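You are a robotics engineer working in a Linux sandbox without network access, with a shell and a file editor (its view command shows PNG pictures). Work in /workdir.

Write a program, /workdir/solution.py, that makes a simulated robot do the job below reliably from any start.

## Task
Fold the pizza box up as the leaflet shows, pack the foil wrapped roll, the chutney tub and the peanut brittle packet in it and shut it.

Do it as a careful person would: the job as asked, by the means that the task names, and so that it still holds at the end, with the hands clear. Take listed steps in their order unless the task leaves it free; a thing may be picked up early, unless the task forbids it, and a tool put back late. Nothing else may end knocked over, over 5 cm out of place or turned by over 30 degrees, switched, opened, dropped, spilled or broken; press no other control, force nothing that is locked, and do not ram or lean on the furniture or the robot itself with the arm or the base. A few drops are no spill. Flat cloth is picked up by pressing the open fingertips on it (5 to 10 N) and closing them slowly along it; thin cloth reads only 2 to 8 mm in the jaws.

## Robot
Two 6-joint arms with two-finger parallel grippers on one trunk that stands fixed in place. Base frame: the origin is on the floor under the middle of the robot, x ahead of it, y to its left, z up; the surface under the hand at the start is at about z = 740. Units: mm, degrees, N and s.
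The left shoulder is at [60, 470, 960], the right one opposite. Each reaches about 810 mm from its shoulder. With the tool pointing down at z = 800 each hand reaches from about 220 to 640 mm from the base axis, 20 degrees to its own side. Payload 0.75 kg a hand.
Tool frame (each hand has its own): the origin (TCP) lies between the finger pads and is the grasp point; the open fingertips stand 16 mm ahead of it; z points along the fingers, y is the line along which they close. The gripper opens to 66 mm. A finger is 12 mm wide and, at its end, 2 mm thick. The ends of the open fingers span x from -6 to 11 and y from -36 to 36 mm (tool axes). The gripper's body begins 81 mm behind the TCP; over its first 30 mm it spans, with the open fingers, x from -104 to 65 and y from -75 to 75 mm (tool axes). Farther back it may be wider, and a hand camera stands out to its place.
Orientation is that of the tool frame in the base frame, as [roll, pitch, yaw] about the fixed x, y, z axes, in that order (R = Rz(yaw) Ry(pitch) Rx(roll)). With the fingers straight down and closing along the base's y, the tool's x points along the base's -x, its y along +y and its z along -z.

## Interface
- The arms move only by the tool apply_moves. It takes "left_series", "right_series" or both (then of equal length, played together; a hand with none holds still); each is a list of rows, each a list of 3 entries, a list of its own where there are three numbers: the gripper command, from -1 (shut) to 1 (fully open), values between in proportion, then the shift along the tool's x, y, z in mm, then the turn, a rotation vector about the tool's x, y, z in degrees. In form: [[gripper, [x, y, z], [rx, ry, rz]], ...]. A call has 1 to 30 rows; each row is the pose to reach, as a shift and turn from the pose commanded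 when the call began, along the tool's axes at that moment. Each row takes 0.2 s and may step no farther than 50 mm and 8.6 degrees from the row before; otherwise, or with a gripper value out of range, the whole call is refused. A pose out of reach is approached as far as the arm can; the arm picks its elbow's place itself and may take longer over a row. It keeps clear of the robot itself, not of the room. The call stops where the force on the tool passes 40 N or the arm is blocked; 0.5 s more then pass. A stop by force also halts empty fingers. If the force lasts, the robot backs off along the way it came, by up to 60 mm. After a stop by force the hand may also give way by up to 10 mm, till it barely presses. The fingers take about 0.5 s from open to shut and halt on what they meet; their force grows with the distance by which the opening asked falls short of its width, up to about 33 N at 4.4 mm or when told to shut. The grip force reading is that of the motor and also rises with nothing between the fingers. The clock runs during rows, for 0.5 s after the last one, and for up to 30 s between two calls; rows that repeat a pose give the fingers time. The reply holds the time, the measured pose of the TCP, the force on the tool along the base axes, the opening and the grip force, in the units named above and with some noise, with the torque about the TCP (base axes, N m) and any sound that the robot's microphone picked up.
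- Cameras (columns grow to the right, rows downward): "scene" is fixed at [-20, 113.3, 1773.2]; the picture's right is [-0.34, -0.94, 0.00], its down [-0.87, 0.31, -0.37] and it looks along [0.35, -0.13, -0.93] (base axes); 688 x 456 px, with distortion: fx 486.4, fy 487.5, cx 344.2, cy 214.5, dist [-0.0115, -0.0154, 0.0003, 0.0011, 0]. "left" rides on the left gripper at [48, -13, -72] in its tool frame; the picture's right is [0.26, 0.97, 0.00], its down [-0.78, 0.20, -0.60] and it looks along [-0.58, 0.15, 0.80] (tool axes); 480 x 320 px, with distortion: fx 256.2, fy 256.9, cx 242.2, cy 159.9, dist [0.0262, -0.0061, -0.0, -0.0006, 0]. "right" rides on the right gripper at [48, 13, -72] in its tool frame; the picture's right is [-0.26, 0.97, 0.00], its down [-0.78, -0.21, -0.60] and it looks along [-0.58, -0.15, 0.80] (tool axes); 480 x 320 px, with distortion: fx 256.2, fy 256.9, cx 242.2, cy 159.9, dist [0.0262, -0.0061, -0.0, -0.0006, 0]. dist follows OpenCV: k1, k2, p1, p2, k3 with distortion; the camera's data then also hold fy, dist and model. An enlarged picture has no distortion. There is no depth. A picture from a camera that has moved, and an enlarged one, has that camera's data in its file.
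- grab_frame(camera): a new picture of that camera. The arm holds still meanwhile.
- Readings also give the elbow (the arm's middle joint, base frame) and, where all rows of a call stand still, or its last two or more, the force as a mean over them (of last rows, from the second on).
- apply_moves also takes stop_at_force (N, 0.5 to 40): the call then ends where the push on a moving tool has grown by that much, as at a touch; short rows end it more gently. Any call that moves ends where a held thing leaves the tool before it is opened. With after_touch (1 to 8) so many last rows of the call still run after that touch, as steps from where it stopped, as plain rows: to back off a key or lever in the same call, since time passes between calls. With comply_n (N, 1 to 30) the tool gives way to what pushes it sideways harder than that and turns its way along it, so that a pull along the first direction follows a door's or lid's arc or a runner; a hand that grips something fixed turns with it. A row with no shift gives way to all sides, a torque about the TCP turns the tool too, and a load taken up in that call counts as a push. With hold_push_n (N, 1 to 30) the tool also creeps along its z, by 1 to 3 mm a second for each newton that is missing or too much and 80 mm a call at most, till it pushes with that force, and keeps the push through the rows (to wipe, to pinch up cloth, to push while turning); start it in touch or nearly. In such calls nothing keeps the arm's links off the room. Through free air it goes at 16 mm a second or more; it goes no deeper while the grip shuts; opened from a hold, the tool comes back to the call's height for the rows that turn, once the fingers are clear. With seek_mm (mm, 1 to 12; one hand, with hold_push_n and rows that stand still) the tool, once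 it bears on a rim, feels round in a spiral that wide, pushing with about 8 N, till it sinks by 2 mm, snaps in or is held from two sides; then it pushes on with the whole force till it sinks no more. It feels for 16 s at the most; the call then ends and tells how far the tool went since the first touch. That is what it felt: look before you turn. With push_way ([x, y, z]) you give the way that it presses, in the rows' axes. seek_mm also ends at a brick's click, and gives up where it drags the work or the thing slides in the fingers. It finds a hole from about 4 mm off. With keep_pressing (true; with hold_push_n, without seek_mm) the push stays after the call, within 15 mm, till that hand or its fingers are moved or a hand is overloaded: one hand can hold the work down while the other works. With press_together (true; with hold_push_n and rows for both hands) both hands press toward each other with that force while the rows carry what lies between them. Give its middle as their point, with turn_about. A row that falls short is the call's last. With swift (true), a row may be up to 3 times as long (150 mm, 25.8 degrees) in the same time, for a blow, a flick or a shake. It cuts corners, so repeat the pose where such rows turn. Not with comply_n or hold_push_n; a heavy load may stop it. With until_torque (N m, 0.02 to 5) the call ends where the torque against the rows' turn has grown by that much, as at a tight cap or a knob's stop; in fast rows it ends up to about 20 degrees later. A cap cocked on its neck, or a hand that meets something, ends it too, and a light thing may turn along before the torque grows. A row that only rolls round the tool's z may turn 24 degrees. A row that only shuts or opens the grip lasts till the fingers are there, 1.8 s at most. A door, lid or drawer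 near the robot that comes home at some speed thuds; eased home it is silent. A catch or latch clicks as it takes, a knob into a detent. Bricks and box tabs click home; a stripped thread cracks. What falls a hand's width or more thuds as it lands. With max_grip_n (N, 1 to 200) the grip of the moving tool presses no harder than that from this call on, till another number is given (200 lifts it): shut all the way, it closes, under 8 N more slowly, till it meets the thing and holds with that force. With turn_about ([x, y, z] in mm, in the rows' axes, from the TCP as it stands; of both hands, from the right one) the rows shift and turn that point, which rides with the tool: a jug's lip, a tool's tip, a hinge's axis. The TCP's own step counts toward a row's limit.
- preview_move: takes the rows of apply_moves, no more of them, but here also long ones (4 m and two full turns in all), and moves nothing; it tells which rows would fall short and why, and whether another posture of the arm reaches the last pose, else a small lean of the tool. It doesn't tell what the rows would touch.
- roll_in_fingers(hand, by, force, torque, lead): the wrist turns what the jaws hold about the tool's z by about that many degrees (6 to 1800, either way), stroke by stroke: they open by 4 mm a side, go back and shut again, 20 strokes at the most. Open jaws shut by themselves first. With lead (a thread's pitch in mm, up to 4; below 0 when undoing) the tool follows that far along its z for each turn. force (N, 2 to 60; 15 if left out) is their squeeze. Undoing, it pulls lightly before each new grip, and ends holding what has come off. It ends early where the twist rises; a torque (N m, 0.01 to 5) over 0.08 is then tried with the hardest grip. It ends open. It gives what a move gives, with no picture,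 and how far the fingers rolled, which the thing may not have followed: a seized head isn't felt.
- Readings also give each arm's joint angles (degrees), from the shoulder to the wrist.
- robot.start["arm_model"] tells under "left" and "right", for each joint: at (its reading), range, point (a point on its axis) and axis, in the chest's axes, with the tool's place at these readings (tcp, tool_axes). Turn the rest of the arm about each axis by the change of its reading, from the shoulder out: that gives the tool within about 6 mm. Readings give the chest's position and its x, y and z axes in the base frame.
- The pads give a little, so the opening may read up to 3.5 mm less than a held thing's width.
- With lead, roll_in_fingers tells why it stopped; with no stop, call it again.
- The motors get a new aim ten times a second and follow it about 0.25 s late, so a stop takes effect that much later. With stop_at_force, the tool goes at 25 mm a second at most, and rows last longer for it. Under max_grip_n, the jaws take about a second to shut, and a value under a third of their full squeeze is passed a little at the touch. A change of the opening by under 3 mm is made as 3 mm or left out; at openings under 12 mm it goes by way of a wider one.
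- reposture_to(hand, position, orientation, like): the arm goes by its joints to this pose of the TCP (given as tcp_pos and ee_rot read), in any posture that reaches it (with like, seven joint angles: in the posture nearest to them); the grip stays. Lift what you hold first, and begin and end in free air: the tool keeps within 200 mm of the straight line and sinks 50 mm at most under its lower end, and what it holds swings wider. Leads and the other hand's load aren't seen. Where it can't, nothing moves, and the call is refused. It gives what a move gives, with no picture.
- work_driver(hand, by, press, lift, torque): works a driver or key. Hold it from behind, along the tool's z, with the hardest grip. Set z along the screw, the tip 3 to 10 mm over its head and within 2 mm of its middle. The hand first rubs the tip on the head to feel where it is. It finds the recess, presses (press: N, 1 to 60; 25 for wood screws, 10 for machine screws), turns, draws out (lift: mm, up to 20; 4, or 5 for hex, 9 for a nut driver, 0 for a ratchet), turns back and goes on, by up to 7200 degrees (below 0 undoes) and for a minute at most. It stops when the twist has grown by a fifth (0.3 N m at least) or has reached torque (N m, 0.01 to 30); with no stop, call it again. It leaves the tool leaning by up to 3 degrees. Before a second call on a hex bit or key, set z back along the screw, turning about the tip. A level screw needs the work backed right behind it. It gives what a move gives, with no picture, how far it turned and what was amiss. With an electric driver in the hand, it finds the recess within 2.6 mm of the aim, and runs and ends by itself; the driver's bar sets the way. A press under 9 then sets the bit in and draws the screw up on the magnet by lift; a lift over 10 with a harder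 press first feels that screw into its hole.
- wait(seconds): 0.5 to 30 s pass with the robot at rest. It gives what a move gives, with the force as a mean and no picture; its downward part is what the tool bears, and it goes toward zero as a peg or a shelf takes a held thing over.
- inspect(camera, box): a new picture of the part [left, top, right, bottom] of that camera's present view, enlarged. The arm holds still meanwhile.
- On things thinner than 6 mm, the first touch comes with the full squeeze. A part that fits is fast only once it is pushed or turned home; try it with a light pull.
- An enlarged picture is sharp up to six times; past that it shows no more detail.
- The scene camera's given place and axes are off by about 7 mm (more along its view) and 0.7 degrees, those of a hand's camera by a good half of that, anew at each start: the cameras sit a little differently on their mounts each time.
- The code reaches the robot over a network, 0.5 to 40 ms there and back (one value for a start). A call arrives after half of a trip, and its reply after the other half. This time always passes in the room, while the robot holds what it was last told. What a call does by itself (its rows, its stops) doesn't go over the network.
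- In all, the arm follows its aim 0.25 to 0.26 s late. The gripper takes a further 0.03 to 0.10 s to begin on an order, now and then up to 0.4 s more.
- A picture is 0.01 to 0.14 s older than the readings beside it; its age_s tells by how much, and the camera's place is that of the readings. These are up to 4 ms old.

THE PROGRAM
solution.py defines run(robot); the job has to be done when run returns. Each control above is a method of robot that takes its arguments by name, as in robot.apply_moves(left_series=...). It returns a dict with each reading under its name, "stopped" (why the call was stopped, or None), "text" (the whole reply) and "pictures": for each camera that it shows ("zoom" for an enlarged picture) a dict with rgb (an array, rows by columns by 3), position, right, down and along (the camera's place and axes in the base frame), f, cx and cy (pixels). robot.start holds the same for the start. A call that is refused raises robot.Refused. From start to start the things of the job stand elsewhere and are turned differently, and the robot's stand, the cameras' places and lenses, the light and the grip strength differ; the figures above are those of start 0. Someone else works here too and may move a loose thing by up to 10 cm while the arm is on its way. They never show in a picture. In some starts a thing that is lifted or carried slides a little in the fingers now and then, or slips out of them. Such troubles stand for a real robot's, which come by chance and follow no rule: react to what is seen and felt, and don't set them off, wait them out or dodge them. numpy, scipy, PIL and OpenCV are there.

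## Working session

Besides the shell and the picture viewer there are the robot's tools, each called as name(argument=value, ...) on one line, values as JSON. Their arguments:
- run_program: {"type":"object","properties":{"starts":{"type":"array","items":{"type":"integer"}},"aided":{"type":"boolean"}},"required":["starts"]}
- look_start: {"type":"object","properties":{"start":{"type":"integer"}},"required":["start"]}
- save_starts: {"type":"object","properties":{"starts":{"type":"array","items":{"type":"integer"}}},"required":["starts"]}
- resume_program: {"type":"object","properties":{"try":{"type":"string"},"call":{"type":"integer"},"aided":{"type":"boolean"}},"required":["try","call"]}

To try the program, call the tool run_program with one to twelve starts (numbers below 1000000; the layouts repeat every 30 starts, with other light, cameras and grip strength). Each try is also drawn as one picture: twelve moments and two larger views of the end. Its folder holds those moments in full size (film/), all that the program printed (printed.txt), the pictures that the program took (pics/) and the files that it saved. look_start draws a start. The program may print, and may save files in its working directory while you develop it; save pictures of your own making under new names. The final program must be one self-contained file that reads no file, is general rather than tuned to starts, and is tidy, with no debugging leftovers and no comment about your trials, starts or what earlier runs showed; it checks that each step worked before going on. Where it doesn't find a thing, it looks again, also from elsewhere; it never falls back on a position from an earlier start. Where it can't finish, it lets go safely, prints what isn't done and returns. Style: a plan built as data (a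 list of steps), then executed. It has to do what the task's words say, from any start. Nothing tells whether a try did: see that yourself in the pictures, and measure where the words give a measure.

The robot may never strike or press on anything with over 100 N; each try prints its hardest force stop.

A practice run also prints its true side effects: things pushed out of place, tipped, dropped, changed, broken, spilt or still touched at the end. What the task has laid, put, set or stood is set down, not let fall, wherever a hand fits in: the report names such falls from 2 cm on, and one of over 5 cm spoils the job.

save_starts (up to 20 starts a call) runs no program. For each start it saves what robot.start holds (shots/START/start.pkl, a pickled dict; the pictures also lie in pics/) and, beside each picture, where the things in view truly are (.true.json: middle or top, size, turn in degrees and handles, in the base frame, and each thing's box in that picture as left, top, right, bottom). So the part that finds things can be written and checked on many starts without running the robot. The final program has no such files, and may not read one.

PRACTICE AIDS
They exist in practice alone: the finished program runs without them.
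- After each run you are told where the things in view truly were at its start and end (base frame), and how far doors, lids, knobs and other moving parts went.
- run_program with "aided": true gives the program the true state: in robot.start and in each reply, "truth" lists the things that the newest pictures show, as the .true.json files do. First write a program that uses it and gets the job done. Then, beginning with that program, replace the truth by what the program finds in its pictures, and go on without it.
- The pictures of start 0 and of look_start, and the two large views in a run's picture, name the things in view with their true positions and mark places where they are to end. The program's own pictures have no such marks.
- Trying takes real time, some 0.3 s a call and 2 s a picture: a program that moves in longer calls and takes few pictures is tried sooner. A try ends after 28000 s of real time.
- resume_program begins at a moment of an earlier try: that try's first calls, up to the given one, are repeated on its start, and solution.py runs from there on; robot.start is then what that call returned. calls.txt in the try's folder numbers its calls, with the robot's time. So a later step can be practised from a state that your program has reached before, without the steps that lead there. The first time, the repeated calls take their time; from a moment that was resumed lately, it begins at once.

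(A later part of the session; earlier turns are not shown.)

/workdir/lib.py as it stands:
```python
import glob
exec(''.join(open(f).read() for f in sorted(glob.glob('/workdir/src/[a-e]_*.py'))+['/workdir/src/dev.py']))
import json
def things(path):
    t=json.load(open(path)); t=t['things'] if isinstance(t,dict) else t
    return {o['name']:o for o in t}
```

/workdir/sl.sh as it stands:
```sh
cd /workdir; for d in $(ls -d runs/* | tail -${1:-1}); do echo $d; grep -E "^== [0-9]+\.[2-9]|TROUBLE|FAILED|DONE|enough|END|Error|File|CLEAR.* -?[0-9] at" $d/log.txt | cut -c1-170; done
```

run_program(starts=[150,151,152,153,154,155,156,157,158,159,160,161], aided=true)

```text
start 150: the program ran to its end; ended at 1723 s after 790 calls; force stops 0; side effects: none; picture: runs/124_start150/film.png
truly, at the start (base frame, mm): pizza box middle [356.0, -111.0, 741.0], turned -177.0 degrees; foil wrapped roll middle [491.0, 125.0, 752.0], turned 137.0 degrees; pizza box inside top [356.0, -113.0, 743.0], turned -177.0 degrees; chutney tub middle [352.0, 148.0, 752.0], turned 148.0 degrees; peanut brittle packet middle [301.0, 288.0, 749.0], turned 51.0 degrees; pizza box back wall middle [362.0, -223.0, 741.0], turned to -0.0 degrees (shut 90.0, open 0.0); pizza box left side middle [463.0, -105.0, 741.0], turned to -0.0 degrees (shut 90.0, open 0.0); pizza box left back ear middle [469.0, -217.0, 741.0], turned to 0.0 degrees (shut 90.0, open 0.0); pizza box right side middle [249.0, -117.0, 741.0], turned to -0.0 degrees (shut 90.0, open 0.0); pizza box right back ear middle [255.0, -228.0, 741.0], turned to 0.0 degrees (shut 90.0, open 0.0); pizza box front wall middle [350.0, 1.0, 741.0], turned to -0.0 degrees (shut 90.0, open 0.0); pizza box lid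 middle [367.0, -330.0, 741.0], turned to 0.0 degrees (shut 90.0, open 0.0); pizza box inner wall middle [347.0, 58.0, 741.0], turned to -0.0 degrees (shut 90.0, open 0.0); pizza box left front ear middle [457.0, 7.0, 741.0], turned to -0.0 degrees (shut 90.0, open 0.0); pizza box left lid wing middle [464.0, -328.0, 741.0], turned to 0.0 degrees (shut 90.0, open 0.0); pizza box wall top middle [349.0, 30.0, 741.0], turned to -0.0 degrees (shut 90.0, open 0.0)
truly, at the end (base frame, mm): pizza box wall top middle [378.0, 130.0, 792.0], turned to 91.0 degrees (shut 90.0, open 0.0); pizza box front wall middle [378.0, 134.0, 767.0], turned to 89.5 degrees (shut 90.0, open 0.0)
truly, parts that move: pizza box back wall turns from 90 (shut) to 0 (open) degrees: -0 at the start, -1.2 to 90.5 on the way, 87.5 at the end; pizza box left side turns from 90 (shut) to 0 (open) degrees: -0 at the start, -0 to 140.4 on the way, 89.4 at the end; pizza box left back ear turns from 90 (shut) to 0 (open) degrees: 0 at the start, -12 to 145.2 on the way, 89.7 at the end; pizza box right side turns from 90 (shut) to 0 (open) degrees: -0 at the start, -0 to 142.4 on the way, 89.4 at the end; pizza box right back ear turns from 90 (shut) to 0 (open) degrees: 0 at the start, -17.2 to 145.4 on the way, 89.7 at the end; pizza box front wall turns from 90 (shut) to 0 (open) degrees: -0 at the start, -0.2 to 90.6 on the way, 89.5 at the end; pizza box lid turns from 90 (shut) to 0 (open) degrees: 0 at the start, -0.3 to 92.8 on the way, 92.8 at the end; pizza box inner wall turns from 90 (shut) to 0 (open) degrees: -0 at the start, -0 to 140 on the way, 89.5 at the end

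start 151: the program ran to its end; ended at 1790 s after 820 calls; force stops 0; side effects: none; picture: runs/124_start151/film.png
truly, at the start (base frame, mm): pizza box middle [364.0, -181.0, 741.0], turned 177.0 degrees; foil wrapped roll middle [472.0, 162.0, 752.0], turned -88.0 degrees; pizza box inside top [364.0, -183.0, 743.0], turned 177.0 degrees; chutney tub middle [500.0, 32.0, 752.0], turned -2.0 degrees; peanut brittle packet middle [233.0, 72.0, 749.0], turned -178.0 degrees; pizza box back wall middle [358.0, -294.0, 741.0], turned to -0.0 degrees (shut 90.0, open 0.0); pizza box left side middle [471.0, -187.0, 741.0], turned to -0.0 degrees (shut 90.0, open 0.0); pizza box right side middle [257.0, -176.0, 741.0], turned to -0.0 degrees (shut 90.0, open 0.0); pizza box front wall middle [369.0, -69.0, 741.0], turned to -0.0 degrees (shut 90.0, open 0.0); pizza box left back ear middle [465.0, -298.0, 741.0], turned to 0.0 degrees (shut 90.0, open 0.0); pizza box wall top middle [371.0, -40.0, 741.0], turned to -0.0 degrees (shut 90.0, open 0.0); pizza box left front ear middle [476.0, -74.0, 741.0], turned to -0.0 degrees (shut 90.0, open 0.0); pizza box right front ear middle [262.0, -64.0, 741.0], turned to -0.0 degrees (shut 90.0, open 0.0); pizza box inner wall middle [372.0, -12.0, 741.0], turned to -0.0 degrees (shut 90.0, open 0.0); pizza box lid middle [353.0, -401.0, 741.0], turned to 0.0 degrees (shut 90.0, open 0.0); leaflet middle [632.0, -323.0, 873.0], turned -87.0 degrees
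truly, at the end (base frame, mm): pizza box wall top middle [372.0, 125.0, 792.0], turned to 93.1 degrees (shut 90.0, open 0.0); pizza box front wall middle [372.0, 129.0, 767.0], turned to 89.5 degrees (shut 90.0, open 0.0)
truly, parts that move: pizza box back wall turns from 90 (shut) to 0 (open) degrees: -0 at the start, -1.3 to 90.5 on the way, 87.5 at the end; pizza box left side turns from 90 (shut) to 0 (open) degrees: -0 at the start, -0 to 139.9 on the way, 89.6 at the end; pizza box right side turns from 90 (shut) to 0 (open) degrees: -0 at the start, -0 to 143.1 on the way, 89.6 at the end; pizza box front wall turns from 90 (shut) to 0 (open) degrees: -0 at the start, -0.2 to 90.7 on the way, 89.5 at the end; pizza box left back ear turns from 90 (shut) to 0 (open) degrees: 0 at the start, -10.9 to 145.6 on the way, 89.6 at the end; pizza box wall top turns from 90 (shut) to 0 (open) degrees: -0 at the start, -0.5 to 93.9 on the way, 93.1 at the end; pizza box left front ear turns from 90 (shut) to 0 (open) degrees: -0 at the start, -11 to 146.6 on the way, 89.6 at the end; pizza box right front ear turns from 90 (shut) to 0 (open) degrees: -0 at the start, -19.2 to 142.5 on the way, 89.6 at the end

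start 152: the program ran to its end; ended at 1770 s after 808 calls; force stops 0; side effects: none; picture: runs/124_start152/film.png
truly, at the start (base frame, mm): pizza box middle [301.0, -276.0, 741.0], turned 173.0 degrees; foil wrapped roll middle [419.0, 8.0, 752.0], turned -118.0 degrees; chutney tub middle [257.0, 2.0, 752.0], turned -86.0 degrees; peanut brittle packet middle [300.0, 86.0, 749.0], turned 60.0 degrees; pizza box left back ear middle [395.0, -400.0, 741.0], turned to 0.0 degrees (shut 90.0, open 0.0); pizza box left side middle [408.0, -289.0, 741.0], turned to -0.0 degrees (shut 90.0, open 0.0); pizza box back wall middle [288.0, -388.0, 741.0], turned to -0.0 degrees (shut 90.0, open 0.0); pizza box left lid wing middle [372.0, -509.0, 741.0], turned to 0.0 degrees (shut 90.0, open 0.0); pizza box lid middle [276.0, -494.0, 741.0], turned to 0.0 degrees (shut 90.0, open 0.0); pizza box left front ear middle [420.0, -177.0, 741.0], turned to -0.0 degrees (shut 90.0, open 0.0); leaflet middle [686.0, -363.0, 873.0], turned -97.0 degrees; pizza box front wall middle [314.0, -165.0, 741.0], turned to -0.0 degrees (shut 90.0, open 0.0); pizza box inner wall middle [321.0, -108.0, 741.0], turned to -0.0 degrees (shut 90.0, open 0.0); pizza box right side middle [195.0, -264.0, 741.0], turned to -0.0 degrees (shut 90.0, open 0.0); pizza box wall top middle [317.0, -136.0, 741.0], turned to -0.0 degrees (shut 90.0, open 0.0); pizza box right lid wing middle [180.0, -486.0, 741.0], turned to 0.0 degrees (shut 90.0, open 0.0)
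truly, at the end (base frame, mm): pizza box wall top middle [380.0, 125.0, 792.0], turned to 93.4 degrees (shut 90.0, open 0.0); pizza box front wall middle [380.0, 129.0, 767.0], turned to 89.5 degrees (shut 90.0, open 0.0)
truly, parts that move: pizza box left back ear turns from 90 (shut) to 0 (open) degrees: 0 at the start, -13.1 to 146.2 on the way, 89.6 at the end; pizza box left side turns from 90 (shut) to 0 (open) degrees: -0 at the start, -0 to 140.9 on the way, 89.7 at the end; pizza box back wall turns from 90 (shut) to 0 (open) degrees: -0 at the start, -1.1 to 90.5 on the way, 89.9 at the end; pizza box left lid wing turns from 90 (shut) to 0 (open) degrees: 0 at the start, 0 to 147.2 on the way, 87.9 at the end; pizza box lid turns from 90 (shut) to 0 (open) degrees: 0 at the start, -1 to 92.7 on the way, 92.7 at the end; pizza box left front ear turns from 90 (shut) to 0 (open) degrees: -0 at the start, -13.1 to 143.9 on the way, 89.6 at the end; pizza box front wall turns from 90 (shut) to 0 (open) degrees: -0 at the start, -0.2 to 90.6 on the way, 89.5 at the end; pizza box inner wall turns from 90 (shut) to 0 (open) degrees: -0 at the start, -0 to 143.2 on the way, 87.1 at the end

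start 153: the program ran to its end; ended at 1980 s after 909 calls; force stops 0; side effects: none; picture: runs/124_start153/film.png
truly, at the start (base frame, mm): pizza box middle [326.0, -250.0, 741.0], turned -177.0 degrees; foil wrapped roll middle [435.0, -7.0, 752.0], turned 173.0 degrees; pizza box inside top [326.0, -251.0, 743.0], turned -177.0 degrees; chutney tub middle [355.0, 228.0, 752.0], turned 129.0 degrees; peanut brittle packet middle [533.0, 137.0, 749.0], turned 122.0 degrees; pizza box left side middle [433.0, -244.0, 741.0], turned to -0.0 degrees (shut 90.0, open 0.0); pizza box left back ear middle [439.0, -356.0, 741.0], turned to 0.0 degrees (shut 90.0, open 0.0); pizza box left front ear middle [427.0, -132.0, 741.0], turned to -0.0 degrees (shut 90.0, open 0.0); pizza box back wall middle [332.0, -362.0, 741.0], turned to -0.0 degrees (shut 90.0, open 0.0); pizza box front wall middle [321.0, -138.0, 741.0], turned to -0.0 degrees (shut 90.0, open 0.0); pizza box wall top middle [319.0, -109.0, 741.0], turned to -0.0 degrees (shut 90.0, open 0.0); leaflet middle [674.0, -389.0, 873.0], turned -85.0 degrees; pizza box inner wall middle [318.0, -80.0, 741.0], turned to -0.0 degrees (shut 90.0, open 0.0); pizza box left lid wing middle [434.0, -467.0, 741.0], turned to 0.0 degrees (shut 90.0, open 0.0); pizza box right side middle [219.0, -255.0, 741.0], turned to -0.0 degrees (shut 90.0, open 0.0); pizza box lid middle [337.0, -469.0, 741.0], turned to 0.0 degrees (shut 90.0, open 0.0)
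truly, at the end (base frame, mm): pizza box wall top middle [374.0, 143.0, 792.0], turned to 91.6 degrees (shut 90.0, open 0.0); pizza box right front ear middle [321.0, 143.0, 767.0], turned to 89.6 degrees (shut 90.0, open 0.0); pizza box front wall middle [374.0, 146.0, 767.0], turned to 89.5 degrees (shut 90.0, open 0.0); pizza box inner wall middle [374.0, 140.0, 767.0], turned to 88.9 degrees (shut 90.0, open 0.0); pizza box lid flap middle [374.0, 135.0, 771.0], turned to 85.6 degrees (shut 90.0, open 0.0); drip dish middle [293.0, 872.0, 746.0], turned -90.0 degrees
truly, parts that move: pizza box left side turns from 90 (shut) to 0 (open) degrees: -0 at the start, -0 to 139.7 on the way, 89.5 at the end; pizza box left back ear turns from 90 (shut) to 0 (open) degrees: 0 at the start, -10.4 to 146.8 on the way, 89.7 at the end; pizza box left front ear turns from 90 (shut) to 0 (open) degrees: -0 at the start, -10.5 to 144.8 on the way, 89.6 at the end; pizza box back wall turns from 90 (shut) to 0 (open) degrees: -0 at the start, -1.2 to 90.5 on the way, 87.5 at the end; pizza box front wall turns from 90 (shut) to 0 (open) degrees: -0 at the start, -0.2 to 90.6 on the way, 89.5 at the end; pizza box wall top turns from 90 (shut) to 0 (open) degrees: -0 at the start, -0.6 to 92.4 on the way, 91.6 at the end; pizza box inner wall turns from 90 (shut) to 0 (open) degrees: -0 at the start, -0 to 143.4 on the way, 88.9 at the end; pizza box left lid wing turns from 90 (shut) to 0 (open) degrees: 0 at the start, 0 to 152.2 on the way, 89 at the end

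start 154: the program ran to its end; ended at 2341 s after 1078 calls; force stops 1, the hardest at 47 N; side effects: none; picture: runs/124_start154/film.png
truly, at the start (base frame, mm): pizza box middle [395.0, -26.0, 741.0], turned -158.0 degrees; foil wrapped roll middle [476.0, 176.0, 752.0], turned 156.0 degrees; pizza box inside top [396.0, -28.0, 743.0], turned -158.0 degrees; chutney tub middle [561.0, 263.0, 752.0], turned -104.0 degrees; peanut brittle packet middle [408.0, 330.0, 749.0], turned -124.0 degrees; pizza box right side middle [296.0, -66.0, 741.0], turned to -0.0 degrees (shut 90.0, open 0.0); pizza box front wall middle [354.0, 78.0, 741.0], turned to -0.0 degrees (shut 90.0, open 0.0); pizza box right front ear middle [254.0, 39.0, 741.0], turned to -0.0 degrees (shut 90.0, open 0.0); pizza box back wall middle [437.0, -130.0, 741.0], turned to -0.0 degrees (shut 90.0, open 0.0); pizza box right back ear middle [337.0, -169.0, 741.0], turned to 0.0 degrees (shut 90.0, open 0.0); pizza box wall top middle [343.0, 105.0, 741.0], turned to -0.0 degrees (shut 90.0, open 0.0); pizza box left side middle [495.0, 14.0, 741.0], turned to -0.0 degrees (shut 90.0, open 0.0); pizza box inner wall middle [332.0, 132.0, 741.0], turned to -0.0 degrees (shut 90.0, open 0.0); pizza box left front ear middle [453.0, 118.0, 741.0], turned to -0.0 degrees (shut 90.0, open 0.0); pizza box left back ear middle [536.0, -90.0, 741.0], turned to 0.0 degrees (shut 90.0, open 0.0); pizza box lid middle [476.0, -230.0, 741.0], turned to 0.0 degrees (shut 90.0, open 0.0)
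truly, at the end (base frame, mm): pizza box middle [368.0, 40.0, 741.0], turned 179.0 degrees; pizza box wall top middle [370.0, 123.0, 792.0], turned to 91.7 degrees (shut 90.0, open 0.0); pizza box right front ear middle [317.0, 124.0, 767.0], turned to 89.6 degrees (shut 90.0, open 0.0); pizza box front wall middle [370.0, 127.0, 767.0], turned to 89.5 degrees (shut 90.0, open 0.0)
truly, parts that move: pizza box right side turns from 90 (shut) to 0 (open) degrees: -0 at the start, -0 to 140.5 on the way, 89.5 at the end; pizza box front wall turns from 90 (shut) to 0 (open) degrees: -0 at the start, -0.2 to 90.6 on the way, 89.5 at the end; pizza box right front ear turns from 90 (shut) to 0 (open) degrees: -0 at the start, -12.3 to 143.3 on the way, 89.6 at the end; pizza box back wall turns from 90 (shut) to 0 (open) degrees: -0 at the start, -1.6 to 90.5 on the way, 89.1 at the end; pizza box right back ear turns from 90 (shut) to 0 (open) degrees: 0 at the start, -12.2 to 144.8 on the way, 89.5 at the end; pizza box wall top turns from 90 (shut) to 0 (open) degrees: -0 at the start, -0.6 to 93.8 on the way, 91.7 at the end; pizza box left side turns from 90 (shut) to 0 (open) degrees: -0 at the start, -0 to 140.3 on the way, 89.5 at the end; pizza box inner wall turns from 90 (shut) to 0 (open) degrees: -0 at the start, -0 to 139 on the way, 88.8 at the end

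start 155: the program ran to its end; ended at 1989 s after 926 calls; force stops 0; side effects: none; picture: runs/124_start155/film.png
truly, at the start (base frame, mm): pizza box middle [360.0, -133.0, 741.0], turned -157.0 degrees; foil wrapped roll middle [238.0, 164.0, 752.0], turned 86.0 degrees; pizza box inside top [361.0, -135.0, 743.0], turned -157.0 degrees; chutney tub middle [522.0, 68.0, 752.0], turned 86.0 degrees; peanut brittle packet middle [430.0, 229.0, 749.0], turned -8.0 degrees; pizza box back wall middle [405.0, -237.0, 741.0], turned to -0.0 degrees (shut 90.0, open 0.0); pizza box right side middle [262.0, -176.0, 741.0], turned to -0.0 degrees (shut 90.0, open 0.0); pizza box right back ear middle [306.0, -278.0, 741.0], turned to 0.0 degrees (shut 90.0, open 0.0); pizza box left side middle [459.0, -91.0, 741.0], turned to -0.0 degrees (shut 90.0, open 0.0); pizza box left back ear middle [503.0, -194.0, 741.0], turned to 0.0 degrees (shut 90.0, open 0.0); pizza box front wall middle [316.0, -30.0, 741.0], turned to -0.0 degrees (shut 90.0, open 0.0); pizza box lid middle [447.0, -335.0, 741.0], turned to 0.0 degrees (shut 90.0, open 0.0); pizza box wall top middle [305.0, -4.0, 741.0], turned to -0.0 degrees (shut 90.0, open 0.0); pizza box right front ear middle [218.0, -72.0, 741.0], turned to -0.0 degrees (shut 90.0, open 0.0); pizza box right lid wing middle [359.0, -376.0, 741.0], turned to 0.0 degrees (shut 90.0, open 0.0); pizza box left front ear middle [414.0, 12.0, 741.0], turned to -0.0 degrees (shut 90.0, open 0.0)
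truly, at the end (base frame, mm): pizza box middle [370.0, 46.0, 741.0], turned 180.0 degrees; pizza box wall top middle [370.0, 130.0, 792.0], turned to 92.6 degrees (shut 90.0, open 0.0); pizza box right front ear middle [318.0, 130.0, 767.0], turned to 89.6 degrees (shut 90.0, open 0.0); pizza box front wall middle [370.0, 133.0, 767.0], turned to 89.5 degrees (shut 90.0, open 0.0)
truly, parts that move: pizza box back wall turns from 90 (shut) to 0 (open) degrees: -0 at the start, -1.1 to 90.5 on the way, 88.2 at the end; pizza box right side turns from 90 (shut) to 0 (open) degrees: -0 at the start, -0 to 139.2 on the way, 89.6 at the end; pizza box right back ear turns from 90 (shut) to 0 (open) degrees: 0 at the start, -9.6 to 147 on the way, 89.5 at the end; pizza box left side turns from 90 (shut) to 0 (open) degrees: -0 at the start, -0 to 142.6 on the way, 89.6 at the end; pizza box left back ear turns from 90 (shut) to 0 (open) degrees: 0 at the start, -17.5 to 146.4 on the way, 89.5 at the end; pizza box front wall turns from 90 (shut) to 0 (open) degrees: -0 at the start, -0.2 to 90.7 on the way, 89.5 at the end; pizza box lid turns from 90 (shut) to 0 (open) degrees: 0 at the start, -1.3 to 92.6 on the way, 92.6 at the end; pizza box wall top turns from 90 (shut) to 0 (open) degrees: -0 at the start, -0.6 to 93.8 on the way, 92.6 at the end

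start 156: the program ran to its end; ended at 1900 s after 902 calls; force stops 0; side effects: none; picture: runs/124_start156/film.png
truly, at the start (base frame, mm): pizza box middle [445.0, -153.0, 741.0], turned 171.0 degrees; foil wrapped roll middle [532.0, 95.0, 752.0], turned 56.0 degrees; pizza box inside top [445.0, -154.0, 743.0], turned 171.0 degrees; chutney tub middle [352.0, 74.0, 752.0], turned -47.0 degrees; peanut brittle packet middle [390.0, 207.0, 749.0], turned -50.0 degrees; pizza box right side middle [339.0, -137.0, 741.0], turned to -0.0 degrees (shut 90.0, open 0.0); pizza box front wall middle [462.0, -42.0, 741.0], turned to -0.0 degrees (shut 90.0, open 0.0); pizza box right front ear middle [356.0, -25.0, 741.0], turned to -0.0 degrees (shut 90.0, open 0.0); pizza box wall top middle [466.0, -13.0, 741.0], turned to -0.0 degrees (shut 90.0, open 0.0); pizza box back wall middle [428.0, -264.0, 741.0], turned to -0.0 degrees (shut 90.0, open 0.0); pizza box right back ear middle [322.0, -247.0, 741.0], turned to 0.0 degrees (shut 90.0, open 0.0); pizza box inner wall middle [471.0, 15.0, 741.0], turned to -0.0 degrees (shut 90.0, open 0.0); pizza box left side middle [551.0, -169.0, 741.0], turned to -0.0 degrees (shut 90.0, open 0.0); pizza box left front ear middle [568.0, -58.0, 741.0], turned to -0.0 degrees (shut 90.0, open 0.0); pizza box left back ear middle [534.0, -279.0, 741.0], turned to 0.0 degrees (shut 90.0, open 0.0); pizza box lid middle [412.0, -370.0, 741.0], turned to 0.0 degrees (shut 90.0, open 0.0)
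truly, at the end (base frame, mm): pizza box middle [375.0, 44.0, 741.0], turned 180.0 degrees; pizza box wall top middle [375.0, 128.0, 792.0], turned to 91.3 degrees (shut 90.0, open 0.0); pizza box right front ear middle [322.0, 128.0, 767.0], turned to 89.6 degrees (shut 90.0, open 0.0); pizza box front wall middle [375.0, 131.0, 767.0], turned to 89.5 degrees (shut 90.0, open 0.0)
truly, parts that move: pizza box right side turns from 90 (shut) to 0 (open) degrees: -0 at the start, -0 to 143.1 on the way, 89.4 at the end; pizza box front wall turns from 90 (shut) to 0 (open) degrees: -0 at the start, -0.2 to 90.7 on the way, 89.5 at the end; pizza box right front ear turns from 90 (shut) to 0 (open) degrees: -0 at the start, -18.9 to 143.2 on the way, 89.6 at the end; pizza box wall top turns from 90 (shut) to 0 (open) degrees: -0 at the start, -0.8 to 91.4 on the way, 91.3 at the end; pizza box back wall turns from 90 (shut) to 0 (open) degrees: -0 at the start, -1.2 to 90.5 on the way, 87.6 at the end; pizza box right back ear turns from 90 (shut) to 0 (open) degrees: 0 at the start, -18.9 to 144.6 on the way, 89.5 at the end; pizza box inner wall turns from 90 (shut) to 0 (open) degrees: -0 at the start, -0 to 142.1 on the way, 89.2 at the end; pizza box left side turns from 90 (shut) to 0 (open) degrees: -0 at the start, -0 to 140.2 on the way, 89.4 at the end

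start 157: the program ran to its end; ended at 1887 s after 868 calls; force stops 2, the hardest at 40 N; side effects: none; picture: runs/124_start157/film.png
truly, at the start (base frame, mm): pizza box middle [381.0, -192.0, 741.0], turned 150.0 degrees; foil wrapped roll middle [437.0, 108.0, 752.0], turned 105.0 degrees; pizza box inside top [380.0, -193.0, 743.0], turned 150.0 degrees; chutney tub middle [355.0, 216.0, 752.0], turned 121.0 degrees; peanut brittle packet middle [298.0, 75.0, 749.0], turned 148.0 degrees; pizza box right side middle [288.0, -137.0, 741.0], turned to -0.0 degrees (shut 90.0, open 0.0); pizza box right front ear middle [345.0, -40.0, 741.0], turned to -0.0 degrees (shut 90.0, open 0.0); pizza box right back ear middle [232.0, -234.0, 741.0], turned to 0.0 degrees (shut 90.0, open 0.0); pizza box back wall middle [324.0, -288.0, 741.0], turned to -0.0 degrees (shut 90.0, open 0.0); pizza box front wall middle [437.0, -95.0, 741.0], turned to -0.0 degrees (shut 90.0, open 0.0); pizza box wall top middle [452.0, -70.0, 741.0], turned to -0.0 degrees (shut 90.0, open 0.0); pizza box inner wall middle [466.0, -45.0, 741.0], turned to -0.0 degrees (shut 90.0, open 0.0); pizza box left side middle [473.0, -246.0, 741.0], turned to -0.0 degrees (shut 90.0, open 0.0); pizza box left back ear middle [416.0, -342.0, 741.0], turned to 0.0 degrees (shut 90.0, open 0.0); pizza box right lid wing middle [185.0, -335.0, 741.0], turned to 0.0 degrees (shut 90.0, open 0.0); pizza box left front ear middle [530.0, -149.0, 741.0], turned to -0.0 degrees (shut 90.0, open 0.0)
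truly, at the end (base frame, mm): pizza box middle [368.0, 46.0, 741.0], turned 180.0 degrees; pizza box wall top middle [369.0, 130.0, 792.0], turned to 93.5 degrees (shut 90.0, open 0.0); pizza box front wall middle [369.0, 133.0, 767.0], turned to 89.5 degrees (shut 90.0, open 0.0)
truly, parts that move: pizza box right side turns from 90 (shut) to 0 (open) degrees: -0 at the start, -0 to 142 on the way, 89.7 at the end; pizza box right front ear turns from 90 (shut) to 0 (open) degrees: -0 at the start, -16 to 143.3 on the way, 89.6 at the end; pizza box right back ear turns from 90 (shut) to 0 (open) degrees: 0 at the start, -16 to 146 on the way, 89.4 at the end; pizza box back wall turns from 90 (shut) to 0 (open) degrees: -0 at the start, -1.2 to 90.5 on the way, 87.7 at the end; pizza box front wall turns from 90 (shut) to 0 (open) degrees: -0 at the start, -0.2 to 90.7 on the way, 89.5 at the end; pizza box wall top turns from 90 (shut) to 0 (open) degrees: -0 at the start, -0.4 to 93.9 on the way, 93.5 at the end; pizza box inner wall turns from 90 (shut) to 0 (open) degrees: -0 at the start, -0 to 141.1 on the way, 87 at the end; pizza box left side turns from 90 (shut) to 0 (open) degrees: -0 at the start, -0 to 141 on the way, 89.7 at the end

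start 158: the program ran to its end; ended at 1759 s after 816 calls; force stops 0; side effects: none; picture: runs/124_start158/film.png
truly, at the start (base frame, mm): pizza box middle [357.0, -74.0, 741.0], turned -172.0 degrees; foil wrapped roll middle [578.0, 120.0, 752.0], turned 4.0 degrees; pizza box inside top [358.0, -76.0, 743.0], turned -172.0 degrees; chutney tub middle [468.0, 161.0, 752.0], turned -41.0 degrees; peanut brittle packet middle [299.0, 203.0, 749.0], turned -84.0 degrees; pizza box right side middle [251.0, -90.0, 741.0], turned to -0.0 degrees (shut 90.0, open 0.0); pizza box inner wall middle [333.0, 93.0, 741.0], turned to -0.0 degrees (shut 90.0, open 0.0); pizza box right back ear middle [267.0, -200.0, 741.0], turned to 0.0 degrees (shut 90.0, open 0.0); pizza box wall top middle [337.0, 65.0, 741.0], turned to -0.0 degrees (shut 90.0, open 0.0); pizza box right front ear middle [235.0, 22.0, 741.0], turned to -0.0 degrees (shut 90.0, open 0.0); pizza box back wall middle [373.0, -186.0, 741.0], turned to -0.0 degrees (shut 90.0, open 0.0); pizza box front wall middle [341.0, 37.0, 741.0], turned to -0.0 degrees (shut 90.0, open 0.0); pizza box left front ear middle [447.0, 52.0, 741.0], turned to -0.0 degrees (shut 90.0, open 0.0); pizza box left side middle [463.0, -59.0, 741.0], turned to -0.0 degrees (shut 90.0, open 0.0); pizza box right lid wing middle [293.0, -309.0, 741.0], turned to 0.0 degrees (shut 90.0, open 0.0); pizza box left back ear middle [479.0, -170.0, 741.0], turned to 0.0 degrees (shut 90.0, open 0.0)
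truly, at the end (base frame, mm): pizza box middle [371.0, 47.0, 741.0], turned -180.0 degrees; pizza box wall top middle [371.0, 131.0, 792.0], turned to 90.7 degrees (shut 90.0, open 0.0); pizza box right front ear middle [318.0, 130.0, 767.0], turned to 89.6 degrees (shut 90.0, open 0.0); pizza box front wall middle [371.0, 134.0, 767.0], turned to 89.5 degrees (shut 90.0, open 0.0)
truly, parts that move: pizza box right side turns from 90 (shut) to 0 (open) degrees: -0 at the start, -0 to 139.2 on the way, 89.3 at the end; pizza box inner wall turns from 90 (shut) to 0 (open) degrees: -0 at the start, -0 to 137.7 on the way, 89.8 at the end; pizza box right back ear turns from 90 (shut) to 0 (open) degrees: 0 at the start, -9.5 to 147.9 on the way, 89.6 at the end; pizza box wall top turns from 90 (shut) to 0 (open) degrees: -0 at the start, -0.7 to 93.1 on the way, 90.7 at the end; pizza box right front ear turns from 90 (shut) to 0 (open) degrees: -0 at the start, -9.6 to 145 on the way, 89.6 at the end; pizza box back wall turns from 90 (shut) to 0 (open) degrees: -0 at the start, -1.1 to 90.5 on the way, 87.5 at the end; pizza box front wall turns from 90 (shut) to 0 (open) degrees: -0 at the start, -0.2 to 90.6 on the way, 89.5 at the end; pizza box left front ear turns from 90 (shut) to 0 (open) degrees: -0 at the start, -11.8 to 144.2 on the way, 89.6 at the end

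start 159: the program ran to its end; ended at 1759 s after 809 calls; force stops 0; side effects: none; picture: runs/124_start159/film.png
truly, at the start (base frame, mm): pizza box middle [277.0, -153.0, 741.0], turned -171.0 degrees; foil wrapped roll middle [505.0, 10.0, 752.0], turned -13.0 degrees; pizza box inside top [277.0, -155.0, 743.0], turned -171.0 degrees; chutney tub middle [289.0, 113.0, 752.0], turned 10.0 degrees; peanut brittle packet middle [394.0, 191.0, 749.0], turned -137.0 degrees; pizza box left side middle [383.0, -137.0, 741.0], turned to -0.0 degrees (shut 90.0, open 0.0); pizza box left back ear middle [400.0, -248.0, 741.0], turned to 0.0 degrees (shut 90.0, open 0.0); pizza box left front ear middle [366.0, -26.0, 741.0], turned to -0.0 degrees (shut 90.0, open 0.0); pizza box back wall middle [294.0, -264.0, 741.0], turned to -0.0 degrees (shut 90.0, open 0.0); pizza box front wall middle [260.0, -42.0, 741.0], turned to -0.0 degrees (shut 90.0, open 0.0); pizza box wall top middle [256.0, -14.0, 741.0], turned to -0.0 degrees (shut 90.0, open 0.0); pizza box left lid wing middle [406.0, -359.0, 741.0], turned to 0.0 degrees (shut 90.0, open 0.0); pizza box right side middle [171.0, -170.0, 741.0], turned to 0.0 degrees (shut 90.0, open 0.0); pizza box inner wall middle [251.0, 14.0, 741.0], turned to -0.0 degrees (shut 90.0, open 0.0); pizza box lid middle [310.0, -370.0, 741.0], turned to 0.0 degrees (shut 90.0, open 0.0); pizza box right back ear middle [188.0, -280.0, 741.0], turned to 0.0 degrees (shut 90.0, open 0.0)
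truly, at the end (base frame, mm): pizza box middle [372.0, 38.0, 741.0], turned 179.0 degrees; pizza box wall top middle [373.0, 121.0, 792.0], turned to 93.9 degrees (shut 90.0, open 0.0)
truly, parts that move: pizza box left side turns from 90 (shut) to 0 (open) degrees: -0 at the start, -0 to 140.7 on the way, 89.7 at the end; pizza box left back ear turns from 90 (shut) to 0 (open) degrees: 0 at the start, -12.6 to 145 on the way, 89.5 at the end; pizza box left front ear turns from 90 (shut) to 0 (open) degrees: -0 at the start, -12.6 to 145.4 on the way, 89.6 at the end; pizza box back wall turns from 90 (shut) to 0 (open) degrees: -0 at the start, -1.5 to 90.5 on the way, 88 at the end; pizza box front wall turns from 90 (shut) to 0 (open) degrees: -0 at the start, -0.2 to 90.6 on the way, 89.5 at the end; pizza box wall top turns from 90 (shut) to 0 (open) degrees: -0 at the start, -0.9 to 93.9 on the way, 93.9 at the end; pizza box left lid wing turns from 90 (shut) to 0 (open) degrees: 0 at the start, 0 to 155.3 on the way, 91.1 at the end; pizza box right side turns from 90 (shut) to 0 (open) degrees: 0 at the start, 0 to 137.9 on the way, 89.7 at the end

start 160: the program ran to its end; ended at 1790 s after 857 calls; force stops 0; side effects: none; picture: runs/124_start160/film.png
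truly, at the start (base frame, mm): pizza box middle [451.0, -312.0, 741.0], turned 175.0 degrees; foil wrapped roll middle [543.0, 10.0, 752.0], turned -71.0 degrees; pizza box inside top [451.0, -314.0, 743.0], turned 175.0 degrees; chutney tub middle [329.0, -65.0, 752.0], turned 83.0 degrees; peanut brittle packet middle [321.0, 198.0, 749.0], turned -89.0 degrees; pizza box right side middle [344.0, -303.0, 741.0], turned to -0.0 degrees (shut 90.0, open 0.0); pizza box right front ear middle [354.0, -191.0, 741.0], turned to -0.0 degrees (shut 90.0, open 0.0); pizza box right back ear middle [335.0, -415.0, 741.0], turned to 0.0 degrees (shut 90.0, open 0.0); pizza box front wall middle [460.0, -201.0, 741.0], turned to -0.0 degrees (shut 90.0, open 0.0); pizza box back wall middle [442.0, -424.0, 741.0], turned to -0.0 degrees (shut 90.0, open 0.0); pizza box wall top middle [463.0, -172.0, 741.0], turned to -0.0 degrees (shut 90.0, open 0.0); pizza box inner wall middle [465.0, -143.0, 741.0], turned to -0.0 degrees (shut 90.0, open 0.0); pizza box left side middle [558.0, -321.0, 741.0], turned to -0.0 degrees (shut 90.0, open 0.0); pizza box left front ear middle [567.0, -209.0, 741.0], turned to -0.0 degrees (shut 90.0, open 0.0); pizza box right lid wing middle [336.0, -526.0, 741.0], turned to 0.0 degrees (shut 90.0, open 0.0); pizza box left back ear middle [548.0, -433.0, 741.0], turned to 0.0 degrees (shut 90.0, open 0.0)
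truly, at the end (base frame, mm): pizza box middle [366.0, 48.0, 741.0], turned 180.0 degrees; pizza box wall top middle [366.0, 131.0, 793.0], turned to 90.1 degrees (shut 90.0, open 0.0); pizza box front wall middle [366.0, 135.0, 767.0], turned to 89.5 degrees (shut 90.0, open 0.0)
truly, parts that move: pizza box right side turns from 90 (shut) to 0 (open) degrees: -0 at the start, -0 to 142.2 on the way, 89.3 at the end; pizza box right front ear turns from 90 (shut) to 0 (open) degrees: -0 at the start, -16.5 to 143.5 on the way, 89.6 at the end; pizza box right back ear turns from 90 (shut) to 0 (open) degrees: 0 at the start, -16.5 to 146.2 on the way, 89.4 at the end; pizza box front wall turns from 90 (shut) to 0 (open) degrees: -0 at the start, -0.2 to 90.6 on the way, 89.5 at the end; pizza box back wall turns from 90 (shut) to 0 (open) degrees: -0 at the start, -1.2 to 90.5 on the way, 87.8 at the end; pizza box wall top turns from 90 (shut) to 0 (open) degrees: -0 at the start, -0.4 to 90.7 on the way, 90.1 at the end; pizza box inner wall turns from 90 (shut) to 0 (open) degrees: -0 at the start, -0 to 139.9 on the way, 90.4 at the end; pizza box left side turns from 90 (shut) to 0 (open) degrees: -0 at the start, -0 to 139.6 on the way, 89.3 at the end

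start 161: the program ran to its end; ended at 1782 s after 818 calls; force stops 0; side effects: none; picture: runs/124_start161/film.png
truly, at the start (base frame, mm): pizza box middle [383.0, -116.0, 741.0], turned 176.0 degrees; foil wrapped roll middle [588.0, 205.0, 752.0], turned 161.0 degrees; pizza box inside top [383.0, -118.0, 743.0], turned 176.0 degrees; chutney tub middle [416.0, 208.0, 752.0], turned -101.0 degrees; peanut brittle packet middle [579.0, 107.0, 749.0], turned 173.0 degrees; pizza box right side middle [276.0, -109.0, 741.0], turned to -0.0 degrees (shut 90.0, open 0.0); pizza box front wall middle [390.0, -4.0, 741.0], turned to -0.0 degrees (shut 90.0, open 0.0); pizza box right front ear middle [284.0, 4.0, 741.0], turned to -0.0 degrees (shut 90.0, open 0.0); pizza box back wall middle [375.0, -228.0, 741.0], turned to -0.0 degrees (shut 90.0, open 0.0); pizza box wall top middle [392.0, 25.0, 741.0], turned to -0.0 degrees (shut 90.0, open 0.0); pizza box right back ear middle [269.0, -220.0, 741.0], turned to 0.0 degrees (shut 90.0, open 0.0); pizza box left side middle [490.0, -123.0, 741.0], turned to -0.0 degrees (shut 90.0, open 0.0); pizza box inner wall middle [394.0, 53.0, 741.0], turned to -0.0 degrees (shut 90.0, open 0.0); pizza box left front ear middle [497.0, -11.0, 741.0], turned to -0.0 degrees (shut 90.0, open 0.0); pizza box left back ear middle [482.0, -235.0, 741.0], turned to 0.0 degrees (shut 90.0, open 0.0); pizza box lid middle [368.0, -335.0, 741.0], turned to 0.0 degrees (shut 90.0, open 0.0)
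truly, at the end (base frame, mm): pizza box middle [368.0, 42.0, 741.0], turned 179.0 degrees; pizza box wall top middle [370.0, 126.0, 792.0], turned to 92.1 degrees (shut 90.0, open 0.0); pizza box right front ear middle [317.0, 127.0, 767.0], turned to 89.6 degrees (shut 90.0, open 0.0); pizza box front wall middle [370.0, 129.0, 767.0], turned to 89.5 degrees (shut 90.0, open 0.0)
truly, parts that move: pizza box right side turns from 90 (shut) to 0 (open) degrees: -0 at the start, -0 to 141.6 on the way, 89.5 at the end; pizza box front wall turns from 90 (shut) to 0 (open) degrees: -0 at the start, -0.2 to 90.6 on the way, 89.5 at the end; pizza box right front ear turns from 90 (shut) to 0 (open) degrees: -0 at the start, -14.5 to 145.6 on the way, 89.6 at the end; pizza box back wall turns from 90 (shut) to 0 (open) degrees: -0 at the start, -1.6 to 90.5 on the way, 88.3 at the end; pizza box wall top turns from 90 (shut) to 0 (open) degrees: -0 at the start, -0.5 to 93.9 on the way, 92.1 at the end; pizza box right back ear turns from 90 (shut) to 0 (open) degrees: 0 at the start, -14.5 to 146 on the way, 89.5 at the end; pizza box left side turns from 90 (shut) to 0 (open) degrees: -0 at the start, -0 to 141.4 on the way, 89.5 at the end; pizza box inner wall turns from 90 (shut) to 0 (open) degrees: -0 at the start, -0 to 144.7 on the way, 88.4 at the end
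```

```bash
cd /workdir; sh sl.sh 12 | grep -v "^END"
```

```text
runs/124_start150
TROUBLE 711 stopped in row 5 (left hand): the held thing left the tool
== 24.2 pack the peanut brittle packet (call 714, 1556s)
DONE call 790
runs/124_start151
DONE call 820
runs/124_start152
DONE call 808
runs/124_start153
TROUBLE 62 the fingers missed the peanut brittle packet
== 4.2 put the peanut brittle packet out of the way (call 66, 119s)
== 14.2 fold the inner wall down into its slots (call 477, 1052s)
DONE call 909
runs/124_start154
TROUBLE 111 the box does not slide into place
== 5.2 slide the blank into place (call 112, 280s)
TROUBLE 173 the box does not slide into place
== 5.3 slide the blank into place (call 174, 434s)
TROUBLE 658 stopped in row 1 (right hand): the force on the tool passed its limit at 47 N (the readings are from after the stop)
== 17.2 fold the near wing in (call 661, 1480s)
TROUBLE 927 stopped in row 8 (left hand): the held thing left the tool
== 22.2 pack the foil wrapped roll (call 930, 2064s)
TROUBLE 993 the fingers missed the peanut brittle packet
== 24.2 pack the peanut brittle packet (call 996, 2171s)
DONE call 1078
runs/124_start155
TROUBLE 35 stopped in row 4 (left hand): the held thing left the tool
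== 2.2 put the foil wrapped roll out of the way (call 38, 69s)
TROUBLE 50 stopped in row 4 (left hand): the held thing left the tool
== 2.3 put the foil wrapped roll out of the way (call 53, 96s)
TROUBLE 66 stopped in row 4 (left hand): the held thing left the tool
== 2.4 put the foil wrapped roll out of the way (call 69, 124s)
TROUBLE 79 stopped in row 4 (left hand): the held thing left the tool
== 2.5 put the foil wrapped roll out of the way (call 82, 150s)
TROUBLE 91 stopped in row 4 (left hand): the held thing left the tool
== 2.6 put the foil wrapped roll out of the way (call 94, 175s)
DONE call 926
runs/124_start156
TROUBLE 40 stopped in row 20 (left hand): the held thing left the tool
== 2.2 put the foil wrapped roll out of the way (call 44, 78s)
TROUBLE 775 stopped in row 5 (left hand): the held thing left the tool
== 22.2 pack the foil wrapped roll (call 779, 1655s)
DONE call 902
runs/124_start157
TROUBLE 67 stopped in row 12 (right hand): the force on the tool passed its limit at 40 N (the readings are from after the stop)
== 5.2 slide the blank into place (call 71, 142s)
TROUBLE 77 stopped in row 18 (right hand): the force on the tool passed its limit at 40 N (the readings are from after the stop)
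== 5.3 slide the blank into place (call 81, 168s)
DONE call 868
runs/124_start158
DONE call 816
runs/124_start159
DONE call 809
runs/124_start160
DONE call 857
runs/124_start161
DONE call 818
```

```bash
cd /workdir; sed -n '/== 2.1/,/== 3.1/p' runs/124_start155/log.txt | cut -c1-130 | grep -v "^STOP\|look"; echo; sed -n '/== 5.1/,/== 6.1/p' runs/124_start154/log.txt | grep -E "==|look|TROUB" | cut -c1-110; sed -n '/== 17.1/,/== 17.2/p' runs/124_start154/log.txt | cut -c1-150
```

```text
== 2.1 put the foil wrapped roll out of the way (call 26, 44s)
30 spot f 241,160 d1,3,-1 true 238,164,752
33 lowered l -20,332,16 30,307,4 e 0,-1,0 w 57.3 0.1 | 360,-133,741 23 t0 
34 took l -13,328,13 20,311,5 e -1,0,-1 w 37.7 3.8 | 
TROUBLE 35 stopped in row 4 (left hand): the held thing left the tool
== 2.2 put the foil wrapped roll out of the way (call 38, 69s)
43 spot f 238,162 d1,3,-0 true 235,166,752
48 lowered l -23,336,16 27,311,4 e -1,-1,0 w 57.1 0.0 | 
49 took l -15,333,13 18,316,5 e -2,0,-1 w 37.4 5.9 | 
TROUBLE 50 stopped in row 4 (left hand): the held thing left the tool
== 2.3 put the foil wrapped roll out of the way (call 53, 96s)
58 spot f 234,164 d1,4,-1 true 231,169,752
63 lowered l -24,338,18 26,313,6 e 1,-2,2 w 57.5 0.0 | 
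65 took l -18,337,13 14,320,5 e -2,1,-1 w 37.5 5.5 | 
TROUBLE 66 stopped in row 4 (left hand): the held thing left the tool
== 2.4 put the foil wrapped roll out of the way (call 69, 124s)
74 spot f 231,166 d1,2,-1 true 227,171,752
77 lowered l -27,341,17 23,316,5 e 0,-1,1 w 57.0 0.2 | 
78 took l -20,339,13 13,322,6 e -1,0,-1 w 37.2 5.4 | 
TROUBLE 79 stopped in row 4 (left hand): the held thing left the tool
== 2.5 put the foil wrapped roll out of the way (call 82, 150s)
87 spot f 228,168 d1,2,-1 true 225,172,752
89 lowered l -30,346,16 20,320,4 e 0,1,0 w 57.7 0.0 | 
90 took l -22,342,13 11,325,5 e -1,2,-1 w 37.8 3.8 | 
TROUBLE 91 stopped in row 4 (left hand): the held thing left the tool
== 2.6 put the foil wrapped roll out of the way (call 94, 175s)
99 spot f 228,168 d-2,7,-0 true 222,174,752
103 spot f 226,174 None true 222,174,752
106 spot f 226,174 None true 222,174,752
109 spot f 226,174 d0,0,-0 true 222,174,752
113 lowered l -31,351,16 19,325,4 e 0,0,0 w 57.4 0.1 | 
114 took l -22,347,12 9,331,5 e -1,1,-2 w 35.8 4.4 | 
116 down l 59,368,13 46,337,6 e 0,2,0 w 34.9 6.2 | 
== 3.1 put the chutney tub out of the way (call 121, 217s)

== 5.1 slide the blank into place (call 46, 72s)
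59 look 5 99 382,-3,15 e2,6,0
73 look 9 98 377,-28,14 e3,6,0
86 look 9 99 379,-25,11 e3,7,1
99 look 9 98 377,-39,9 e2,6,1
111 look 7 98 377,-43,8 e3,7,1
TROUBLE 111 the box does not slide into place
112 look 98 377,-43,8 e3,7,1
== 5.2 slide the blank into place (call 112, 280s)
125 look 9 99 377,-46,6 e3,6,1
137 look 99 99 377,-50,5 e3,7,1
149 look 98 98 377,-61,4 e3,7,1
162 look 98 98 377,-60,4 e3,7,1
173 look 99 99 378,-59,3 e2,6,1
TROUBLE 173 the box does not slide into place
174 look 99 378,-59,3 e2,6,1
== 5.3 slide the blank into place (call 174, 434s)
185 look 98 98 378,-67,2 e3,6,1
== 6.1 check the arms at the working place (call 185, 461s)
== 17.1 fold the near wing in (call 598, 1379s)
608 grip 51.6 r -127,-240,-1 -84,-238,1 e -12,1,0 w 43.2 4.5 | 
609 18 45.9 r -117,-238,13 -81,-237,1 e -9,2,-2 w 37.7 0.2 | 378,57,742 -1 t0 
616 look 98/93 98/93 390,63,0 e2,4,1 nw=2
626 look 99 377,61,0 e2,5,0
633 grip 51.4 r -125,-241,-2 -82,-239,1 e -10,0,-1 w 43.0 3.5 | 375,56,742 0 t0 inner=89 
634 22 45.3 r -114,-239,16 -79,-239,1 e -8,1,-2 w 37.4 0.0 | 377,57,742 0 t0 
641 look 98/94 98/95 387,64,1 e2,5,1
650 look 99 376,61,0 e2,5,0
STOP 658 stopped in row 1 (right hand): the force on the tool passed its limit at 47 N (the readings are from after the
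TROUBLE 658 stopped in row 1 (right hand): the force on the tool passed its limit at 47 N (the readings are from after the stop)
661 look 98 376,61,0 e2,5,0 nw=5
== 17.2 fold the near wing in (call 661, 1480s)
```

```bash
cd /workdir; sed -n '/== 5.2/,/== 5.3/p' runs/124_start154/log.txt | cut -c1-110 | head -24; for d in runs/119_* runs/123_* runs/124_*; do echo -n "$d: "; sed -n '/== 5.1/,/== 6.1/p' $d/log.txt | grep -c " pin r"; done | tr '\n' ' ' | sed 's/runs\///g;s/_start/:/g'; cat tmp/calls.py
```

```text
== 5.2 slide the blank into place (call 112, 280s)
116 pin r 31,0,4 -35,-1,4 e -2,0,-2 w 66.0 0.1 | 
118 dragged r 25,-33,3 -40,-25,3 e -1,4,-3 w 65.9 0.0 | 375,-49,741 5 t0 
119 dragged r 25,-35,4 -41,-26,3 e 0,8,-2 w 65.8 0.0 | 374,-49,741 5 t0 
120 dragged r 23,-37,4 -42,-28,4 e 0,8,-2 w 65.8 0.0 | 374,-51,741 5 t0 
125 look 9 99 377,-46,6 e3,6,1
129 pin r 30,1,4 -36,1,4 e -3,1,-2 w 66.0 0.1 | 374,-52,741 5 t0 
131 dragged r 27,-29,4 -39,-22,3 e -1,5,-3 w 65.8 0.1 | 374,-55,741 4 t0 
132 dragged r 26,-31,4 -40,-24,4 e 0,7,-2 w 65.8 0.0 | 374,-56,741 4 t0 
137 look 99 99 377,-50,5 e3,7,1
141 pin r 28,0,3 -38,-1,4 e -5,0,-2 w 65.8 0.1 | 374,-57,741 4 t0 
143 dragged r 28,-23,4 -37,-17,3 e -1,6,-2 w 65.8 0.0 | 376,-62,741 3 t0 
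144 dragged r 25,-29,3 -40,-23,3 e 1,7,-3 w 65.8 0.1 | 374,-67,741 3 t0 
149 look 98 98 377,-61,4 e3,7,1
153 pin r 29,-1,3 -37,-1,4 e -4,-1,-2 w 65.9 0.1 | 
155 dragged r 28,-16,3 -38,-11,3 e -2,3,-3 w 65.8 0.0 | 375,-64,741 3 t0 
156 dragged r 27,-17,4 -38,-12,3 e 0,5,-2 w 65.8 0.0 | 
157 dragged r 27,-19,4 -39,-13,3 e 1,6,-3 w 65.8 0.0 | 374,-65,741 3 t0 
162 look 98 98 377,-60,4 e3,7,1
166 pin r 30,0,4 -36,0,4 e -3,0,-2 w 66.0 0.0 | 374,-67,741 3 t0 
168 dragged r 28,-16,3 -37,-12,3 e -2,3,-3 w 65.9 0.0 | 375,-66,741 2 t0 
173 look 99 99 378,-59,3 e2,6,1
TROUBLE 173 the box does not slide into place
174 look 99 378,-59,3 e2,6,1
119:113: 1 119:128: 1 119:130: 2 119:131: 1 119:134: 4 119:137: 4 123:138: 1 123:144: 6 123:146: 4 123:149: 5 124:150: 1 124:151: 1 124:152: 2 124:153: 2 124:154: 11 124:155: 4 124:156: 2 124:157: 4 124:158: 1 124:159: 1 124:160: 2 124:161: 1 import sys; sys.path.insert(0,'/workdir')
from lib import *
calls=pickle.load(open(glob.glob(f'runs/{sys.argv[1]}/calls.pkl')[0],'rb')); h=sys.argv[2]
for n in range(int(sys.argv[3]),int(sys.argv[4])+1):
    name,kw,r=calls[n-1]
    if h+'_tcp_pos' in r: print(n,name[:5],len(kw.get(h+'_series',[])),r[h+'_tcp_pos'],r[h+'_ee_rot'],'F',r[h+'_contact_force'],'w',r[h+'_grip_width'],r[h+'_grip_force'],(r.get('stopped') or '')[:30])
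```

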